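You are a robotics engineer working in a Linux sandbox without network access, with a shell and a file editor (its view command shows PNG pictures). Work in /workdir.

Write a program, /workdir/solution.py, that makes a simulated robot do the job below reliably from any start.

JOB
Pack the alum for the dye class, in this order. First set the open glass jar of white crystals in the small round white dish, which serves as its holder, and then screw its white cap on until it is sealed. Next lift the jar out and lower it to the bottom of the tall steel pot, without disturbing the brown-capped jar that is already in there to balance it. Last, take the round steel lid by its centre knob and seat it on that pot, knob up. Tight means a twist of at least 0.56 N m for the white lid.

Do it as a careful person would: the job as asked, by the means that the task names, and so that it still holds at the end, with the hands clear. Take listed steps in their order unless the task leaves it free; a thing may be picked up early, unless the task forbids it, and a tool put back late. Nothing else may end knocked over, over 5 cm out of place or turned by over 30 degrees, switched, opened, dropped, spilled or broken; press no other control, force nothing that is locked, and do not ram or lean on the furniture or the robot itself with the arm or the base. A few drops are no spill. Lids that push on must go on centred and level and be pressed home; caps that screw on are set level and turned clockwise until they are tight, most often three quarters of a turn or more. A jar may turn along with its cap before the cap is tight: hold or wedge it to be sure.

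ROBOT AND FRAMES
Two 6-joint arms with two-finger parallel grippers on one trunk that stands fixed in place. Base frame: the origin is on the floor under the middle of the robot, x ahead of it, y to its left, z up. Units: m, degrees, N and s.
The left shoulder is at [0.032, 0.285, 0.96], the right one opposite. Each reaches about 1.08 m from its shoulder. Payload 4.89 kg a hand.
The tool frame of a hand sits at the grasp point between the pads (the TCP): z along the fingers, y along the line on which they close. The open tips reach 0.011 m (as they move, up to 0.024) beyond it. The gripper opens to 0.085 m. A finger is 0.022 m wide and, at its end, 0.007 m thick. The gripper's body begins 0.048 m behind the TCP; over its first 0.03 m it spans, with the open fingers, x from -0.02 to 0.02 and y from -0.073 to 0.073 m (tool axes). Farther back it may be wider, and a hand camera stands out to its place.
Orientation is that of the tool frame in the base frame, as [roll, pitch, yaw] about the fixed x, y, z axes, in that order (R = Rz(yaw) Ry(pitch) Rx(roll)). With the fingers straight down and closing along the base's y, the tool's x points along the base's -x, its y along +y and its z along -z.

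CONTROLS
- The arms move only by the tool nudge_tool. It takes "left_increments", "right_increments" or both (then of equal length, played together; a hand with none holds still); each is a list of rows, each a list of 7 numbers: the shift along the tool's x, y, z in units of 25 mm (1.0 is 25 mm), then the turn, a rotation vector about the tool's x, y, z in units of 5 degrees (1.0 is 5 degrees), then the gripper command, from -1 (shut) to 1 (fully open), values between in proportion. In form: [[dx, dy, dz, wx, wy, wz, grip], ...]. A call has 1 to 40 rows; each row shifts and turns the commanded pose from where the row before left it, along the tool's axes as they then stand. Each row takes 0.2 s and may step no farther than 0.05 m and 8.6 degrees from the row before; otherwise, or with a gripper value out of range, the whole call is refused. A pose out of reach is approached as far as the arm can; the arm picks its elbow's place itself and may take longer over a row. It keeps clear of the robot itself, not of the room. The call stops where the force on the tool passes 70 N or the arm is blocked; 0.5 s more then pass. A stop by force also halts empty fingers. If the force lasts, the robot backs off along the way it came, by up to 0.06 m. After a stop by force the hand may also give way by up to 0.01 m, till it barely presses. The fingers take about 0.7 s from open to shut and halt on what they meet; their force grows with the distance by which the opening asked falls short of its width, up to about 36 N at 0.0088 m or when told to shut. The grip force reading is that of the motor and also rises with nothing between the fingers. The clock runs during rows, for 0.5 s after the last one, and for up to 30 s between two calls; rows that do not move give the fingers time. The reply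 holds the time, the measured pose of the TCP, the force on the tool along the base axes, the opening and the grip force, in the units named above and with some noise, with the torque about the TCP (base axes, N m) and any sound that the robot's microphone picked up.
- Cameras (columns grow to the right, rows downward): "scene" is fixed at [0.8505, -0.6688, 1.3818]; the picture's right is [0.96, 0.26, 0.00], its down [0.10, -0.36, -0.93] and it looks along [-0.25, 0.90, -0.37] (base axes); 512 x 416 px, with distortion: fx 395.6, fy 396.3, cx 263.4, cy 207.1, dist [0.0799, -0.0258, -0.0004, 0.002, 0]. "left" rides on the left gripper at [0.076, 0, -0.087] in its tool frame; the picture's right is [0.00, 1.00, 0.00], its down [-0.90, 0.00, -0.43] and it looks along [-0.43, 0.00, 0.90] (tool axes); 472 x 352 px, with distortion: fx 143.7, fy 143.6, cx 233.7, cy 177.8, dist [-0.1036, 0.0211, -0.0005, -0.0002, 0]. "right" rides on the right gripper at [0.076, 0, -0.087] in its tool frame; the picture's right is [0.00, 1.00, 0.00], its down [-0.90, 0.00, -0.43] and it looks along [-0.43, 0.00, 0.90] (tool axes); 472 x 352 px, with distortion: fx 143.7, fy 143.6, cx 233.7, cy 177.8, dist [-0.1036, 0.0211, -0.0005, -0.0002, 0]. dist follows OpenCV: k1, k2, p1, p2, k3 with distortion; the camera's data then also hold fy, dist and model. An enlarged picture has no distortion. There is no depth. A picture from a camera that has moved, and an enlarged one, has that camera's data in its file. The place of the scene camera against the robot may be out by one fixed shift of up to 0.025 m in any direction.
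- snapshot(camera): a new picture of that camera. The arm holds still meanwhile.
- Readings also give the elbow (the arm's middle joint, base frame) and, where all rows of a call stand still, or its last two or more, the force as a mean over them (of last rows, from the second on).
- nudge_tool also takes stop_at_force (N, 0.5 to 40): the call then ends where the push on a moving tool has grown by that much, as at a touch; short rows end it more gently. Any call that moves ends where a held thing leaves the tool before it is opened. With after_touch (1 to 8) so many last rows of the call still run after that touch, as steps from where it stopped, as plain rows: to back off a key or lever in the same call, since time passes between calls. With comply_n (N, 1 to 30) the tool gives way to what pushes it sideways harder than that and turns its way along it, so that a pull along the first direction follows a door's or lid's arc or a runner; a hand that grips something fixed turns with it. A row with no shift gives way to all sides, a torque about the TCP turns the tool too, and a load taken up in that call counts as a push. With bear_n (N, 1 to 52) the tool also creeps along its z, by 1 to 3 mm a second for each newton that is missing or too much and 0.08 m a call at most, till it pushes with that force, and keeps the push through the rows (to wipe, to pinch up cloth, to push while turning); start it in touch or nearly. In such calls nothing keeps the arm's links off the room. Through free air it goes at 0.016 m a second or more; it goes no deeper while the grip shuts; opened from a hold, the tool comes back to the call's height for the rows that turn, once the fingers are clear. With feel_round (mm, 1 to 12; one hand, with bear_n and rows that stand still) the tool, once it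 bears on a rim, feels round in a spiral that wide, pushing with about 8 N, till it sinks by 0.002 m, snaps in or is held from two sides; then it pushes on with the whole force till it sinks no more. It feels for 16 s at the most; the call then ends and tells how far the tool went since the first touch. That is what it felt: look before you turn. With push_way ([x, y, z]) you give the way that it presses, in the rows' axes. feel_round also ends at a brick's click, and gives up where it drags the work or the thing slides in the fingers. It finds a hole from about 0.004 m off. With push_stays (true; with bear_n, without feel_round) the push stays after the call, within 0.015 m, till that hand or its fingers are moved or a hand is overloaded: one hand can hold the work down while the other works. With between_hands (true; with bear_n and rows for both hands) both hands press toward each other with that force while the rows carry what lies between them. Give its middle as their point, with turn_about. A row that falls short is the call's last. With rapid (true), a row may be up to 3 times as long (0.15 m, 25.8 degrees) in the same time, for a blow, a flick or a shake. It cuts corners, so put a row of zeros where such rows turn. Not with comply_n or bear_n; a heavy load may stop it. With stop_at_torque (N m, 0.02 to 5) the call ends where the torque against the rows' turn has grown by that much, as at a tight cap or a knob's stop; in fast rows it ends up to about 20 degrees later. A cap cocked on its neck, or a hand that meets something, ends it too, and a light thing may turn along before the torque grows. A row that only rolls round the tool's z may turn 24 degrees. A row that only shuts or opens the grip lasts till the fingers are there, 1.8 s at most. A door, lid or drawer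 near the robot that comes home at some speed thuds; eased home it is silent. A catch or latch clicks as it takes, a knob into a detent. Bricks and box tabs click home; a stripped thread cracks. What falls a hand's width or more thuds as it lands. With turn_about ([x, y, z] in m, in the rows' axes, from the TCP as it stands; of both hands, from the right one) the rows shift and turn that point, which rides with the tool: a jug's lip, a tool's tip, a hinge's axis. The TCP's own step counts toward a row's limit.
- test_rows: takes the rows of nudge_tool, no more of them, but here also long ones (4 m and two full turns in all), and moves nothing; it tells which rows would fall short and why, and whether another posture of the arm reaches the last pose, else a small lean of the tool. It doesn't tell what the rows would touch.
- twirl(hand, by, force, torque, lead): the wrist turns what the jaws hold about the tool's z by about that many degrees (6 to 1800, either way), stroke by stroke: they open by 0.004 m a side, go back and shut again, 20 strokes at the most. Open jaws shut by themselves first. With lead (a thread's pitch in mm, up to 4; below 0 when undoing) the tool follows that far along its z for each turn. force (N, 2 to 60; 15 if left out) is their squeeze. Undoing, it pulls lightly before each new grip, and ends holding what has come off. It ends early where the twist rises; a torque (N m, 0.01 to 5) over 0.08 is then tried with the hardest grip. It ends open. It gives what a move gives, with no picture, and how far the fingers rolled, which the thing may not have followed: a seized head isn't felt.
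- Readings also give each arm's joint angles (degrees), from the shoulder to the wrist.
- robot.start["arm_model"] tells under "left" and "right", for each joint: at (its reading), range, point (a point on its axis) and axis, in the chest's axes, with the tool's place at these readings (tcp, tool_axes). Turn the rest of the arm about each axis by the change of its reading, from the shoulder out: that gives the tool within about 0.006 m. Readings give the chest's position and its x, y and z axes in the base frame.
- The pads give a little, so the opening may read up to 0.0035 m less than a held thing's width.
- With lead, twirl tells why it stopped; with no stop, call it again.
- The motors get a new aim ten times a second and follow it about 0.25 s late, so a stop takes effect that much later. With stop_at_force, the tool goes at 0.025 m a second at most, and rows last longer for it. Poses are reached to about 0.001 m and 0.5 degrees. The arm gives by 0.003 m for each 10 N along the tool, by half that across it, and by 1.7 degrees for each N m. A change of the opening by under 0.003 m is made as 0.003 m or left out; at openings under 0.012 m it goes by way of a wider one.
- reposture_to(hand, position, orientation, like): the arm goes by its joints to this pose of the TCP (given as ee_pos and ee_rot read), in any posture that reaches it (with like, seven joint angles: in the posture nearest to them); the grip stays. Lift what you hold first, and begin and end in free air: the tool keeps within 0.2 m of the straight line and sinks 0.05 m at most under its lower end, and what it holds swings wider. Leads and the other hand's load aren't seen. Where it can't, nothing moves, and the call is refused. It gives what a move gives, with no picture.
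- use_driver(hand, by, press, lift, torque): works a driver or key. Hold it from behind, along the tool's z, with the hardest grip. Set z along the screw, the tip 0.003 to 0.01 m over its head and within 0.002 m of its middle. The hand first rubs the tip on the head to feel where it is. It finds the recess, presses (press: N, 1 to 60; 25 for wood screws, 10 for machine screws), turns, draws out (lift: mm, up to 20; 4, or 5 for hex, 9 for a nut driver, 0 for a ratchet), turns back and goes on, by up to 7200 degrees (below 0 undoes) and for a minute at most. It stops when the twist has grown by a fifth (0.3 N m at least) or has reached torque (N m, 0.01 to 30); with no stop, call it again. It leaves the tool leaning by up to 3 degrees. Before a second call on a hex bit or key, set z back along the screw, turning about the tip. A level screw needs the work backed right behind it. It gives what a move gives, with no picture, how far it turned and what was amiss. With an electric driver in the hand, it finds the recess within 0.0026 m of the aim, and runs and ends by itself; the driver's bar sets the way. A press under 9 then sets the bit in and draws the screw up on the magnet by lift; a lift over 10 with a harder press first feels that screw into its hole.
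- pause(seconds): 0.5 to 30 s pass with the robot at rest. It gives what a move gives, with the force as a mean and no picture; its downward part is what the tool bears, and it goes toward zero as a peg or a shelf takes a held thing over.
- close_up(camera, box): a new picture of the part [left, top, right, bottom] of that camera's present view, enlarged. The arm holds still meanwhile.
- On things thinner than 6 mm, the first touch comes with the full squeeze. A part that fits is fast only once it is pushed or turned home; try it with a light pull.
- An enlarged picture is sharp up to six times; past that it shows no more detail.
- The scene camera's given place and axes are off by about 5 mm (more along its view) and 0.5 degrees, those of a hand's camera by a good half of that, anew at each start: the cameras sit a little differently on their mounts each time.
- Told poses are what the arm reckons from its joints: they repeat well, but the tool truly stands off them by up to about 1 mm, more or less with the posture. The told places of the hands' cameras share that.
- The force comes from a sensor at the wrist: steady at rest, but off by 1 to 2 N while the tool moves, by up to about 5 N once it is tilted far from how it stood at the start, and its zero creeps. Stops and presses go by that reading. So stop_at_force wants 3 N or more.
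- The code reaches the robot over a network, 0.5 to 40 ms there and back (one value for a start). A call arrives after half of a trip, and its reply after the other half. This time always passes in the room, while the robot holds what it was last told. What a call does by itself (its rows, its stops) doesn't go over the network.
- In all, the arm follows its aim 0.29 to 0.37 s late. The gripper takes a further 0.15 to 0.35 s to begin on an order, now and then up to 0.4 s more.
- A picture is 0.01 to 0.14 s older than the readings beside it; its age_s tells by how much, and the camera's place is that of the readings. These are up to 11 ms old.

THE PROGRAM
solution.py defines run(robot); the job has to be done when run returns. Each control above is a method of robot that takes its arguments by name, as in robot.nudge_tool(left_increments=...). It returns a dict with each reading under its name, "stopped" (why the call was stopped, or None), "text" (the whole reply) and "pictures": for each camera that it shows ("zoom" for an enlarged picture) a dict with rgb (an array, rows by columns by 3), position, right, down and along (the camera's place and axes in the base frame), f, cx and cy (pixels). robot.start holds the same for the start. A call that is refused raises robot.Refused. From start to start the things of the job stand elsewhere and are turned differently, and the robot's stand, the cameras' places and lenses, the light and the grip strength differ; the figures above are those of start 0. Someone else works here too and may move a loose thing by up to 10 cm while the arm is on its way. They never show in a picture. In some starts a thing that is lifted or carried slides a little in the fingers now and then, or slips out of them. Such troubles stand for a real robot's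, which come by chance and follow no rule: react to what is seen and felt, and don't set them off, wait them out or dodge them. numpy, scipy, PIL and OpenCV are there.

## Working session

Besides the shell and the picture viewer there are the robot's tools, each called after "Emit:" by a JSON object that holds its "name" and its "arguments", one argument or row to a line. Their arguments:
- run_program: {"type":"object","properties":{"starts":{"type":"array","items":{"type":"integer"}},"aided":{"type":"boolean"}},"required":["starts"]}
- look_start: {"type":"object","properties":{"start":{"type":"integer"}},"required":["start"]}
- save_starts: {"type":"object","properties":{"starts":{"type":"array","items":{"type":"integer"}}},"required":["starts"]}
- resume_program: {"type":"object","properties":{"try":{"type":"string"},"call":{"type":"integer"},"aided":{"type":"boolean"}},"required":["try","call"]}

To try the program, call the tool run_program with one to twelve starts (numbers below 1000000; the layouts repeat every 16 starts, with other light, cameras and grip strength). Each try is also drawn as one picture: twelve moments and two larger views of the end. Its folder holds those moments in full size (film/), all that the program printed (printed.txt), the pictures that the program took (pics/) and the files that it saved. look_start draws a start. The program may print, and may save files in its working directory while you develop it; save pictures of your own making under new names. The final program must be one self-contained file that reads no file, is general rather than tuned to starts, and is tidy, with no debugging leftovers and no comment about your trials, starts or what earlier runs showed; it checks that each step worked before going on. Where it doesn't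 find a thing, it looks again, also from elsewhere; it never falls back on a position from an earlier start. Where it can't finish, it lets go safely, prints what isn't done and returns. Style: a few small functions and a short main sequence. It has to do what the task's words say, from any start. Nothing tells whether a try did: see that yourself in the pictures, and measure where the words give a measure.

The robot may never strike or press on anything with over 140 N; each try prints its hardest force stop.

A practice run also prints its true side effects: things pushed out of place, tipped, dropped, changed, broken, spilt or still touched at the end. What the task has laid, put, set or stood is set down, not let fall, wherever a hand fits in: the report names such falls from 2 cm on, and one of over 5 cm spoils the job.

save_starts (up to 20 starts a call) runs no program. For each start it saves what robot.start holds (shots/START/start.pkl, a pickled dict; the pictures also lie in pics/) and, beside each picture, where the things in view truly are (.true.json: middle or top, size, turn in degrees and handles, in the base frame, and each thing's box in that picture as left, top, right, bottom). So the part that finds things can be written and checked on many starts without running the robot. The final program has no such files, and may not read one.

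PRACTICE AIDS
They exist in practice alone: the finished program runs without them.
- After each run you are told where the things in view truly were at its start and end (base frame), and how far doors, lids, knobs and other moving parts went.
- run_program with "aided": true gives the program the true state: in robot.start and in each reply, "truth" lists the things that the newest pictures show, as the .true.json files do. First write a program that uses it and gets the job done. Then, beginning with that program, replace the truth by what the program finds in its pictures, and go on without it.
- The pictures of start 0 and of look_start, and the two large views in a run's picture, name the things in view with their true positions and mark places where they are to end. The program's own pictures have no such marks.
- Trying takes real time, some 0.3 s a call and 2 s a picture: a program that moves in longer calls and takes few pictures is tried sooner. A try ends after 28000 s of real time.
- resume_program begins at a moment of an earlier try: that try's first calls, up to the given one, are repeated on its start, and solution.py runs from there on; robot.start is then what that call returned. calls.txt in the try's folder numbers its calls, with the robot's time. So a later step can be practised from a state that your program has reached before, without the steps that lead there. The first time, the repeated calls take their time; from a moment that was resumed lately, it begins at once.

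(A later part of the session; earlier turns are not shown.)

```bash
cd /workdir; cat dev/sol.py
```

```text
"""Pack the alum: jar into its dish, cap screwed on, jar into the pot, steel lid on the pot.

Every thing in this job is round, so each is found by fitting its outline in a hand camera.
A thing's place is its foot, the middle of its underside, in the base frame. A hand's
attitude is (heading, tilt from straight down, roll about the fingers), in degrees.
"""
from collections import namedtuple
from itertools import product

import cv2
import numpy as np
from scipy.optimize import least_squares
from scipy.spatial.transform import Rotation

UP = np.array([0.0, 0.0, 1.0])
BENCH = 0.86            # height of the bench top
DISH_FLOOR = 0.008      # inner floors above the feet of the dish and the pot
POT_FLOOR = 0.004
CAP_LOOSE = 0.0895      # foot of the cap above the foot of the jar, before and after screwing
CAP_TIGHT = 0.0872
LID_SEATED = 0.183      # foot of the seated lid above the foot of the pot
TWIST = 0.80            # N m to which the cap is turned, and the least that seals it
TWIST_NEEDED = 0.56
FULL_OPENING = 0.085

# rings: the (radius, height) circles that make the outline, the main one first.
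# mix: the blend of red, green and blue in which the thing stands out (None for bare steel).
Shape = namedtuple("Shape", "name rings mix radius height")
WHITE, BROWN = (-0.5, 0.0, 1.0), (1.0, 0.0, -1.0)
JAR = Shape("jar", ((0.02955, 0.0817), (0.02955, 0.0797)), WHITE, 0.035, 0.098)
CAP = Shape("cap", ((0.0291, 0.0148), (0.0296, 0.0130), (0.0296, 0.0005)), WHITE, 0.030, 0.015)
DISH = Shape("dish", ((0.0445, 0.0450), (0.0450, 0.0365), (0.0430, 0.0020)), WHITE, 0.045, 0.046)
POT = Shape("pot", ((0.1210, 0.1900),), None, 0.122, 0.191)
LID = Shape("steel lid", ((0.1225, 0.0080),), None, 0.123, 0.035)
BROWN_JAR = Shape("brown-capped jar", ((0.0290, 0.1070),), BROWN, 0.033, 0.108)

# width: of the part gripped. low: lowest corner of the pads above the thing's foot.
# past: how far the fingertips reach past its axis. opening: of the fingers on the way in.
Grip = namedtuple("Grip", "width low past opening")
JAR_BODY = Grip(0.070, 0.046, 0.010, 0.085)
JAR_WAIST = Grip(0.070, 0.0425, 0.008, 0.085)
CAP_RIM = Grip(0.060, 0.003, 0.007, 0.074)
CAP_ON_JAR = Grip(0.060, -0.009, 0.013, 0.072)
KNOB = Grip(0.041, 0.038, 0.012, 0.070)

Fit = namedtuple("Fit", "foot share pic rays rings")


class Setback(Exception):
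    """A step did not work out and may be tried again."""


def apart(a, b):
    """Level distance."""
    return np.linalg.norm((np.asarray(a) - b)[..., :2], axis=-1)


def circle(count):
    angle = np.linspace(0, 2 * np.pi, count, endpoint=False)
    return np.stack([np.cos(angle), np.sin(angle), 0 * angle], 1)


# ---------------------------------------------------------------- pictures

def camera_axes(pic):
    return np.stack([pic["right"], pic["down"], pic["along"]], 1)


def with_pose(pic, position, axes):
    return dict(pic, position=position, right=axes[:, 0], down=axes[:, 1], along=axes[:, 2])


def project(pic, points):
    """Pixels of points in the base frame."""
    d = (points - pic["position"]) @ camera_axes(pic)
    depth = np.maximum(d[..., 2], 1e-3)
    x, y = d[..., 0] / depth, d[..., 1] / depth
    k1, k2 = pic.get("dist", (0, 0))[:2]
    gain = 1 + k1 * (x * x + y * y) + k2 * (x * x + y * y) ** 2
    return np.stack([pic["f"] * gain * x + pic["cx"], pic.get("fy", pic["f"]) * gain * y + pic["cy"]], -1)


def sample(pic, points):
    """Colours at a grid of points, NaN outside the picture."""
    uv = np.clip(project(pic, points), -9, 9999).astype(np.float32)
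    rgb = cv2.GaussianBlur(pic["rgb"].astype(np.float32), (0, 0), 0.7)
    return cv2.remap(rgb, uv[..., 0], uv[..., 1], cv2.INTER_LINEAR,
                     borderMode=cv2.BORDER_CONSTANT, borderValue=(np.nan,) * 3)


def slopes(image):
    gx, gy = np.gradient(cv2.GaussianBlur(image, (0, 0), 0.8), axis=(0, 1))
    return np.nan_to_num(gx + 1j * gy)


def correlate(image, kernel):
    return cv2.filter2D(np.float32(image), -1, np.float32(kernel), borderType=cv2.BORDER_CONSTANT)


def candidates(pic, shape, near, reach):
    """The likeliest places of a shape within reach of near, as (score, foot), best first."""
    radius, height = shape.rings[0]
    step = 0.002 if radius > 0.1 else 0.0012
    n, m = int((reach + radius) / step) + 4, int(radius / step) + 4
    x, y = np.mgrid[-n:n + 1, -n:n + 1] * step

    def from_above(level):
        return np.log(sample(pic, np.dstack([x, y, level + 0 * x]) + near) + 8)

    spoke = np.add.outer(np.arange(-m, m + 1), 1j * np.arange(-m, m + 1)) + 1e-9
    ring, inward = np.exp(-0.5 * (abs(spoke) - radius / step) ** 2), -spoke / abs(spoke)
    view = from_above(height)
    if shape.mix:
        g = slopes(view @ np.float32(shape.mix))
        field, kernel = g / (abs(g) + 0.03), inward * ring / ring.sum()
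    else:
        g = slopes(view)
        field, kernel = (g * g).sum(2) / ((abs(g) ** 2).sum(2) + 0.002), inward ** 2 * ring / ring.sum()
    score = correlate(field.real, kernel.real) + correlate(field.imag, kernel.imag)
    if shape in (JAR, CAP):     # alike in size, but the crystals are grainy and the cap is smooth
        face, disc = from_above(0.02) if shape is JAR else view, abs(spoke) < 0.022 / step
        grain = correlate(np.minimum(abs(slopes(face[..., 2])) / 0.05, 1), disc / disc.sum())
        score *= grain if shape is JAR else 1 - grain
    score[np.hypot(x, y) > reach] = -1
    found = []
    for _ in range(3):
        i = np.unravel_index(score.argmax(), score.shape)
        found.append((score[i], near + (x[i], y[i], 0)))
        score[np.hypot(x - x[i], y - y[i]) < 0.6 * radius] = -1
    return found


def outline_edges(pic, shape, foot, window):
    """Rays through the edges that lie near a shape's outline, and the ring of each."""
    normal, rings, eye = circle(120), np.array(shape.rings), pic["position"] - foot
    ring = rings[((rings[:, 0] - (normal @ eye)[:, None]) / (eye[2] - rings[:, 1])).argmax(1)]
    outline = foot + normal * ring[:, :1] + UP * ring[:, 1:]
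    offsets = np.linspace(-window, window, 41)
    strip = sample(pic, outline[:, None] + offsets[:, None] * normal[:, None])
    slope = np.gradient(cv2.GaussianBlur(strip, (0, 0), 1.0, sigmaY=0.6), axis=1)
    slope = np.nan_to_num(-slope @ shape.mix if shape.mix else np.linalg.norm(slope, axis=2))
    peak = slope.argmax(1)
    good = np.flatnonzero((peak > 0) & (peak < 40))
    a, b, c = (slope[good, peak[good] + k] for k in (-1, 0, 1))
    shift = offsets[peak[good]] + (a - c) / (2 * (a - 2 * b + c) - 1e-9) * window / 20
    return outline[good] + shift[:, None] * normal[good] - pic["position"], ring[good]


def misses(eye, rays, rings, foot):
    """By how many millimetres each ray misses its ring on a thing that stands at foot."""
    along = (foot[2] + rings[:, 1] - eye[2]) / rays[:, 2]
    return 1000 * (apart(eye + rays * along[:, None], foot) - rings[:, 0])


def fit_outline(pic, shape, foot, free_height):
    """Refine a foot; the fit's share tells how much of the outline is seen where it belongs."""
    eye, slack = pic["position"], 2 if shape.radius > 0.1 else 1
    ways = np.eye(3)[:3 if free_height else 2] / 1000
    for window in (0.003, 0.002, 0.0015):
        rays, rings = outline_edges(pic, shape, foot, window * slack)
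        if len(rays) < 12:
            return Fit(foot, 0.0, pic, rays, rings)
        foot = foot + least_squares(lambda d: misses(eye, rays, rings, foot + d @ ways),
                                    np.zeros(len(ways)), loss="cauchy", f_scale=0.3 * slack).x @ ways
    close = abs(misses(eye, rays, rings, foot)) < 0.5 * slack
    return Fit(foot, close.sum() / 120, pic, rays[close], rings[close])


def remounted(pic, error):
    """A picture with its camera shifted (mm) and turned (mrad) in the camera's own axes."""
    axes = camera_axes(pic)
    return with_pose(pic, pic["position"] + axes @ error[:3] / 1000,
                     axes @ Rotation.from_rotvec(error[3:6] / 1000).as_matrix())


def mount_error(fits):
    """The camera error that makes views of one thing on the bench agree, and the misfit left."""
    def residuals(x):
        foot, out = np.array([*(fits[0].foot[:2] + x[6:] / 1000), BENCH]), []
        for fit in fits:
            true = remounted(fit.pic, x)
            rays = fit.rays @ camera_axes(fit.pic) @ camera_axes(true).T
            out.append(misses(true["position"], rays, fit.rings, foot))
        return np.concatenate(out + [0.3 * x[:3], 0.2 * x[3:6]])

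    best = least_squares(residuals, np.zeros(8))
    return best.x[:6], best.fun[:-6].std()


# ---------------------------------------------------------------- hands

def orientation(attitude):
    heading, tilt, roll = attitude
    return Rotation.from_euler("ZYZ", [heading, 180 - tilt, roll], degrees=True).as_matrix()


def grip_point(foot, grip, attitude):
    """Where the TCP goes to grip a thing that stands at foot."""
    tilt = np.radians(attitude[1])
    tips = np.sqrt(0.057 ** 2 - (grip.width / 2 - 0.005) ** 2) - 0.0325
    contact = foot + UP * (grip.low + grip.past * np.cos(tilt) + 0.011 * np.sin(tilt))
    return contact - (tips - grip.past) * orientation(attitude)[:, 2]


def hand_points(opening):
    """Points on the fingers, their links, the body and the camera, in the tool frame."""
    w = opening / 2
    boxes = [(-0.011, 0.011, w, w + 0.014, -0.020, 0.017), (-0.014, 0.014, w, w + 0.033, -0.050, -0.020),
             (-0.014, 0.014, 0.030, 0.073, -0.090, -0.050), (-0.020, 0.020, 0.0, 0.042, -0.100, -0.048),
             (-0.055, 0.0, 0.0, 0.017, -0.118, -0.082), (0.063, 0.098, 0.0, 0.013, -0.114, -0.082)]
    points = [(x, side * y, z) for b in boxes
              for x, side, y, z in product(b[:2], (1, -1), b[2:4], np.linspace(b[4], b[5], 3))]
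    return np.vstack([points] + [0.039 * circle(12) - UP * s for s in (0.10, 0.125, 0.15, 0.18)])


class Hand:
    """One arm with its gripper and camera."""

    def __init__(self, robot, name):
        self.robot, self.name, self.reply = robot, name, robot.start
        self.side = 1 if name == "left" else -1
        self.shoulder = np.array([0.06, 0.42 * self.side, 0.96])
        self.attitude, self.opening, self.load = np.zeros(3), FULL_OPENING, None
        self.lens, self.camera_error = robot.start["pictures"][name], None
        self.mount = ((self.lens["position"] - self.position) @ self.axes, self.axes.T @ camera_axes(self.lens))

    def read(self, key):
        return np.array(self.reply[f"{self.name}_{key}"])

    @property
    def position(self):
        return self.read("ee_pos")

    @property
    def axes(self):
        return Rotation.from_euler("xyz", self.read("ee_rot"), degrees=True).as_matrix()

    def bearing(self, point):
        """The heading of the arm's plane when the wrist is at point."""
        d = point - self.shoulder
        return np.degrees(np.arctan2(d[..., 1], d[..., 0]) + self.side * np.arcsin(0.134 / apart(d, 0)))

    def reaches(self, position, attitude):
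        """Whether a pose is within the arm's stretch and the wrist's travel."""
        axes = orientation((*attitude[:2], 0))
        wrist = position - 0.242 * axes[:, 2]
        angle = np.radians(self.bearing(wrist))
        across = np.stack([-np.sin(angle), np.cos(angle), 0 * angle], -1)
        link = np.cross(axes[:, 2], across)
        lean = np.linalg.norm(link, axis=-1)
        span = wrist - self.shoulder - 0.1 * link / lean[..., None]
        stretch = np.linalg.norm(np.cross(span, across), axis=-1)
        twist = np.degrees(np.arctan2(link @ axes[:, 1], -link @ axes[:, 0])) + attitude[2]
        return (stretch < 0.809) & (abs(twist) < 168) & (lean > 0.5)

    def send(self, rows, **options):
        """Run rows of shifts and turns; tell whether they were stopped."""
        command = 2 * self.opening / FULL_OPENING - 1
        rows = [[*map(float, row), command] for row in rows]
        self.reply = self.robot.nudge_tool(**{f"{self.name}_increments": rows}, **options)
        return bool(self.reply["stopped"])

    def fingers(self, opening):
        self.opening = opening
        self.send([np.zeros(6)])

    def glide(self, position, attitude=None, step=0.04, **options):
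        """Go along a straight line, starting and ending gently; tell whether it was stopped."""
        start, first = self.position, self.attitude
        change = (first if attitude is None else np.array(attitude, float)) - first
        count = int(1.5 * max(np.linalg.norm(position - start) / step, abs(change).sum() / 7)) + 2
        if count > 40:
            return (self.glide((start + position) / 2, first + change / 2, step, **options)
                    or self.glide(position, first + change, step, **options))
        t = np.linspace(0, 1, count + 1)
        share = t * t * (3 - 2 * t)
        axes = [self.axes] + [orientation(first + s * change) for s in share[1:]]
        rows = [np.r_[(position - start) * ds @ a / 0.025, Rotation.from_matrix(a.T @ b).as_rotvec(degrees=True) / 5]
                for ds, a, b in zip(np.diff(share), axes, axes[1:])]
        stopped = self.send(rows, **options)
< truncated lines 295-479 >
..."Load", "shape grip origin attitude offset")


def holds(hand):
    return hand.load is not None and abs(hand.read("gripper_width") - hand.load.grip.width) < 0.007


def load_foot(hand):
    return hand.position + hand.axes @ hand.load.offset


def check_load(hand):
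    """Make sure that the hand still holds its load, and see where that now sits in the fingers."""
    fit = holds(hand) and hand.measure(hand.load.shape, load_foot(hand), share=0.35)
    if not fit:
        raise Setback(f"the {hand.load.shape.name} has slipped")
    hand.load = hand.load._replace(offset=(fit.foot - hand.position) @ hand.axes)


def carry(hand, foot, attitude=None, step=0.02, **options):
    """Bring the foot of the load to a place."""
    attitude = hand.attitude if attitude is None else attitude
    hand.move(foot - orientation(attitude) @ hand.load.offset, attitude, step, **options)
    check_load(hand)


def lift(hand, level):
    carry(hand, np.array([*load_foot(hand)[:2], level]), step=0.012)


def lower(hand, goal):
    """Lower the load until something bears it; return how far above the goal that is."""
    for _ in range(2):
        carry(hand, np.array([*goal[:2], min(load_foot(hand)[2], goal[2] + 0.016)]), step=0.006,
              within=0.0006, stop_at_force=6)
        if apart(load_foot(hand), goal) < 0.001:
            break
    hand.glide(goal - UP * 0.008 - orientation(hand.attitude) @ hand.load.offset, step=0.002, stop_at_force=5)
    return load_foot(hand)[2] - goal[2]


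def release(bench, hand):
    """Open the fingers and draw them up, clear of what they held."""
    load, hand.load = hand.load, None
    bench.places[load.shape] = hand.position + hand.axes @ load.offset
    hand.fingers(load.grip.opening)
    hand.move(hand.position + UP * (load.shape.height - load.grip.low + (0.035 if load.shape is LID else 0.012)),
              step=0.012, within=0.01)


def let_go(bench):
    """After a setback: put back what is still held, and draw the hands up."""
    for hand in (bench.left, bench.right):
        try:
            if holds(hand):
                load = hand.load
                above = load.origin - orientation(load.attitude) @ load.offset + UP * 0.02
                if apart(hand.position, above) > 0.01:
                    bench.travel(hand, above, load.attitude, level=hand.position[2] + 0.03, step=0.02)
                hand.glide(above - UP * 0.05, step=0.004, stop_at_force=5)
                release(bench, hand)
            hand.load = None
            if hand.opening == 0:
                hand.fingers(0.07)
            if hand.position[2] < 1.0:
                hand.move(hand.position - 0.06 * hand.axes[:, 2], step=0.015, within=0.03)
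        except Setback as setback:
            print(f"While letting go: {setback}")


# ---------------------------------------------------------------- the steps

def calibrate_cameras(bench):
    """See the dish from several sides, to learn how each hand camera sits on its mount."""
    bench.know(bench.right, POT)
    for hand in (bench.left, bench.right):
        if hand.camera_error is not None:
            continue
        dish = bench.find(hand, DISH) * (1, 1, 0) + UP * BENCH
        fits = [hand.measure(DISH, dish) for distance, roll in ((0.24, 0), (0.14, 120), (0.14, 0), (0.14, -120))
                if bench.aim(hand, dish + UP * DISH.height, distance, roll)]
        if len(fits) < 3 or not all(fits):
            raise Setback("the dish was not seen from all sides")
        error, misfit = mount_error(fits)
        if misfit > 0.6:
            raise Setback("the views of the dish disagree")
        hand.camera_error = error


def stands_in(foot, floor, within):
    return apart(foot, floor) < within and abs(foot[2] - floor[2]) < 0.004


def set_jar_in_dish(bench):
    hand = bench.right
    jar = bench.find(hand, JAR)
    if not stands_in(jar, bench.places[DISH] + UP * DISH_FLOOR, 0.008):
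        dish = bench.find(hand, DISH)
        bench.know(hand, CAP)
        level = dish[2] + DISH.height + 0.012
        hand, pick, place = bench.plan_carry(JAR, JAR_BODY, dish + UP * DISH_FLOOR, level,
                                             (bench.right, bench.left), (0, 10, 20), (0,), (JAR,))
        bench.take(hand, JAR, JAR_BODY, pick, 0.07)
        lift(hand, level)
        carry(hand, np.array([*dish[:2], level]), place)
        fit = hand.measure(DISH, dish, share=0.3, free_height=False)
        if not fit:
            raise Setback("the dish is no longer where it was")
        bench.places[DISH] = fit.foot
        carry(hand, np.array([*fit.foot[:2], level]), within=0.001)
        if lower(hand, fit.foot + UP * DISH_FLOOR) > 0.005:
            raise Setback("the jar did not go down into the dish")
        release(bench, hand)
        if not stands_in(bench.find(hand, JAR), fit.foot + UP * DISH_FLOOR, 0.008):
            raise Setback("the jar does not stand in the dish")


def cap_is_on(bench, cap):
    jar = bench.places[JAR]
    return apart(cap, jar) < 0.004 and -0.006 < cap[2] - jar[2] - CAP_LOOSE < 0.002


def set_cap_on_jar(bench):
    if cap_is_on(bench, bench.find(bench.right, CAP)):
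        return
    jar = bench.places[JAR]
    level = jar[2] + JAR.height + 0.06
    hand, pick, place = bench.plan_carry(CAP, CAP_RIM, jar + UP * CAP_LOOSE, level,
                                         (bench.right, bench.left), (0, 10, 20), (0,), (CAP,))
    bench.take(hand, CAP, CAP_RIM, pick, 0.05)
    lift(hand, level - 0.04)
    carry(hand, np.array([*jar[:2], level]), place)
    fit = hand.measure(JAR, jar, share=0.3, free_height=False)
    if not fit:
        raise Setback("the jar is no longer where it was")
    bench.places[JAR] = fit.foot
    seat = fit.foot + UP * CAP_LOOSE
    if lower(hand, seat) > 0.002:
        hand.send([np.zeros(6)] * 3, bear_n=8, feel_round=4, push_way=[*map(float, -UP @ hand.axes)])
        if load_foot(hand)[2] - seat[2] > 0.004:
            raise Setback("the cap did not sink over the neck")
    release(bench, hand)
    if not cap_is_on(bench, bench.find(hand, CAP)):
        raise Setback("the cap does not sit level on the neck")


STROKE = 28     # degrees to each side through which the turning hand clears the holding one


def plan_screwing(bench, cap):
    """The turning hand and the heading that both hands share."""
    options = []
    for turner, heading in product((bench.right, bench.left), range(-50, 51, 5)):
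        holder, strokes = bench.other(turner), [(heading + s, 0, 0) for s in (-STROKE, 0, STROKE)]
        tcp, waist = grip_point(cap, CAP_RIM, strokes[0]), (heading, 67, 0)
        hold = grip_point(bench.places[JAR], JAR_WAIST, waist)
        if turner.reaches(tcp + UP * 0.025, strokes[1]) and holder.reaches(hold, waist):
            points = [tcp + hand_points(0.07) @ orientation(a).T for a in strokes]
            room = bench.clearance(np.vstack(points + [hold + hand_points(0.085) @ orientation(waist).T]),
                                   (JAR, CAP, DISH))
            options.append((min(room, 0.02) - 2e-4 * abs(heading - holder.bearing(cap))
                            + 0.01 * (turner is bench.right), turner, heading))
    if not options:
        raise Setback("the jar is out of reach")
    return max(options, key=lambda option: option[0])[1:]


def turn_stroke(hand, cap, heading):
    """Grip the cap and turn it clockwise through one stroke at most; return the twist reached."""
    attitude = (heading + STROKE, 0, 0)
    hand.move(grip_point(cap, CAP_RIM, attitude), attitude, step=0.01, within=0.0008)
    zero = hand.read("wrist_torque")[2]
    hand.fingers(0)
    if abs(hand.read("gripper_width") - CAP_RIM.width) > 0.005:
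        raise Setback("the fingers did not close on the cap")
    snug = hand.send([(0, 0, 0, 0, 0, 0.8)] * (STROKE // 2), bear_n=6, stop_at_torque=0.3)
    twist = 0.0
    while snug and twist < TWIST and facing(hand) > heading - STROKE:
        hand.send([(0, 0, 0, 0, 0, 0.2)] * 2)
        twist = max(twist, hand.read("wrist_torque")[2] - zero)
    hand.attitude = np.array([facing(hand), 0, 0])
    hand.fingers(0.068)
    return twist


def facing(hand):
    """The heading of a hand that points straight down."""
    return np.degrees(np.arctan2(-hand.axes[1, 0], -hand.axes[0, 0]))


def screw_cap_tight(bench):
    set_cap_on_jar(bench)
    cap = bench.places[CAP]
    turner, heading = plan_screwing(bench, cap)
    holder, waist, middle = bench.other(turner), (heading, 67, 0), (heading, 0, 0)
    bench.use(turner)
    turner.fingers(CAP_RIM.opening)
    bench.travel(turner, grip_point(cap, CAP_RIM, middle) + UP * 0.025, middle)
    hold = grip_point(np.array([*cap[:2], bench.places[JAR][2]]), JAR_WAIST, waist)
    outside = hold - 0.12 * orientation(waist)[:, 2]
    holder.fingers(FULL_OPENING)
    bench.busy = None
    holder.move(outside - 0.05 * orientation(waist)[:, 2] + UP * 0.05, waist)
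    holder.move(outside)
    try:
        fit = turner.measure(CAP, cap)
        if not fit or apart(fit.foot, cap) > 0.004:
            raise Setback("the jar is no longer where it was")
        holder.move(hold, step=0.006, within=0.001, stop_at_force=8)
        holder.fingers(0)
        fit = turner.measure(CAP, cap)
        if not fit or abs(holder.read("gripper_width") - JAR_WAIST.width) > 0.006:
            raise Setback("the jar is not held")
        twists = []
        while len(twists) < 12 and max(twists, default=0) < TWIST and sum(t > TWIST_NEEDED for t in twists) < 2:
            twists.append(turn_stroke(turner, fit.foot, heading))
    finally:
        turner.fingers(CAP_RIM.opening)
        holder.fingers(FULL_OPENING)
        holder.glide(outside, step=0.012)
        turner.glide(turner.position + UP * 0.02, step=0.01)
        holder.glide(outside - 0.05 * orientation(waist)[:, 2] + UP * 0.05)
    if max(twists) < TWIST_NEEDED + 0.05:
        raise Setback("the cap did not get tight")
    if bench.find(turner, CAP)[2] - bench.places[JAR][2] > CAP_TIGHT + 0.002:
        raise Setback("the cap is tight but sits too high")


def plan_into_pot(bench):
    """A hand, its attitudes at the dish and in the pot, and the free spot on the pot's floor."""
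    pot, cap = bench.places[POT], bench.places[CAP]
    spots = np.array([pot + (x, y, POT_FLOOR) for x, y in product(np.arange(-0.06, 0.061, 0.0075), repeat=2)])
    room = np.minimum(POT.radius - 0.005 - apart(spots, pot),
                      apart(spots, bench.places[BROWN_JAR]) - BROWN_JAR.radius - 0.003) - JAR.radius
    spots, room = spots[room > 0.005], room[room > 0.005]
    options = []
    for hand, tilt, roll in product((bench.left, bench.right), range(25, 51, 5), (-180, 180)):
        merit, pick = bench.best_heading(hand, cap, CAP_ON_JAR, tilt, roll, 0.21, (CAP, JAR))
        for swing in range(-70, 71, 10) if merit > 0 else ():
            attitude = (hand.bearing(pot) + swing, tilt, roll)
            tcp = grip_point(spots + UP * CAP_TIGHT, CAP_ON_JAR, attitude)
            mouth = grip_point(pot_mouth(bench, hand) + UP * CAP_TIGHT, CAP_ON_JAR, attitude)
            able = hand.reaches(tcp, attitude) & hand.reaches(tcp + UP * 0.125, attitude)
            if able.any() and hand.reaches(mouth, attitude):
                points = tcp[able, None] + hand_points(CAP_ON_JAR.opening) @ orientation(attitude).T
                gaps = np.minimum(room[able], bench.clearance(points, (CAP, JAR)))
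                options.append((gaps.max() - 1e-4 * tilt - 2e-5 * abs(swing), hand, pick, attitude,
                                spots[able][gaps.argmax()]))
    if not options:
        raise Setback("no free spot in the pot is within reach")
    return max(options, key=lambda option: option[0])[1:]


def pot_mouth(bench, hand):
    """Where the jar's foot goes before it is lowered: over the pot, on the side of this arm."""
    pot = bench.places[POT]
    return pot + 0.04 * (hand.shoulder - pot) * (1, 1, 0) / apart(hand.shoulder, pot) + UP * (POT.height + 0.022)


def jar_is_in_pot(bench, cap):
    return stands_in(cap, bench.places[POT] + UP * (POT_FLOOR + CAP_TIGHT), POT.radius - JAR.radius)


def lower_jar_into_pot(bench):
    viewer = bench.busy or bench.right
    pot = bench.find(viewer, POT)
    bench.find(viewer, BROWN_JAR, pot)
    if jar_is_in_pot(bench, bench.find(viewer, CAP)):
        return
    hand, pick, place, spot = plan_into_pot(bench)
    mouth, spot = pot_mouth(bench, hand) + UP * CAP_TIGHT, spot + UP * CAP_TIGHT
    bench.take(hand, CAP, CAP_ON_JAR, pick, 0.06)
    bench.places.pop(JAR, None)
    lift(hand, mouth[2])
    carry(hand, mouth, place)
    fit = hand.measure(POT, pot, share=0.25, free_height=False)
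    if not fit or apart(fit.foot, pot) > 0.008:
        raise Setback("the pot is no longer where it was")
    carry(hand, spot + UP * 0.122, step=0.006, stop_at_force=6)
    if lower(hand, spot) > 0.006:
        raise Setback("the jar did not reach the bottom of the pot")
    release(bench, hand)
    hand.move(hand.position + UP * 0.095, step=0.012, within=0.01)
    if not jar_is_in_pot(bench, bench.find(hand, CAP)):
        raise Setback("the jar does not stand on the bottom of the pot")


def seat_lid(bench):
    pot = bench.places[POT]
    lid = bench.find(bench.left, LID)
    if apart(lid, pot) > 0.1:
        pot = bench.find(bench.left, POT)
    seat = pot + UP * LID_SEATED
    if stands_in(lid, seat, 0.004):
        return
    level = pot[2] + POT.height + 0.025
    hand, pick, place = bench.plan_carry(LID, KNOB, seat, level, (bench.left, bench.right),
                                         (35, 40, 45, 50, 55), (-180, 180), (LID,))
    bench.take(hand, LID, KNOB, pick, 0.07)
    lift(hand, level)
    carry(hand, np.array([*pot[:2], level]), place)
    if lower(hand, seat) > 0.006:
        raise Setback("the lid did not go down onto its seat")
    release(bench, hand)
    if not stands_in(bench.find(hand, LID), seat, 0.004):
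        raise Setback("the lid is not seated")


STEPS = (("finding the things", calibrate_cameras),
         ("setting the jar in the dish", set_jar_in_dish),
         ("screwing the cap on", screw_cap_tight),
         ("lowering the jar into the pot", lower_jar_into_pot),
         ("seating the lid on the pot", seat_lid))


def attempt(bench, name, step):
    """Do a step, beginning afresh after each setback; tell whether it was done."""
    for _ in range(5):
        try:
            step(bench)
            return True
        except (Setback, bench.left.robot.Refused) as setback:
            print(f"Setback in {name}: {setback}")
            let_go(bench)
    return False


def run(robot):
    bench = Bench(robot)
    for done, (name, step) in enumerate(STEPS):
        if not attempt(bench, name, step):
            print("Not done: " + ", ".join(name for name, _ in STEPS[done:]))
            break
    else:
        print("The alum is packed.")
    for hand in (bench.left, bench.right):
        attempt(bench, "drawing back", lambda b: b.park(hand))
```

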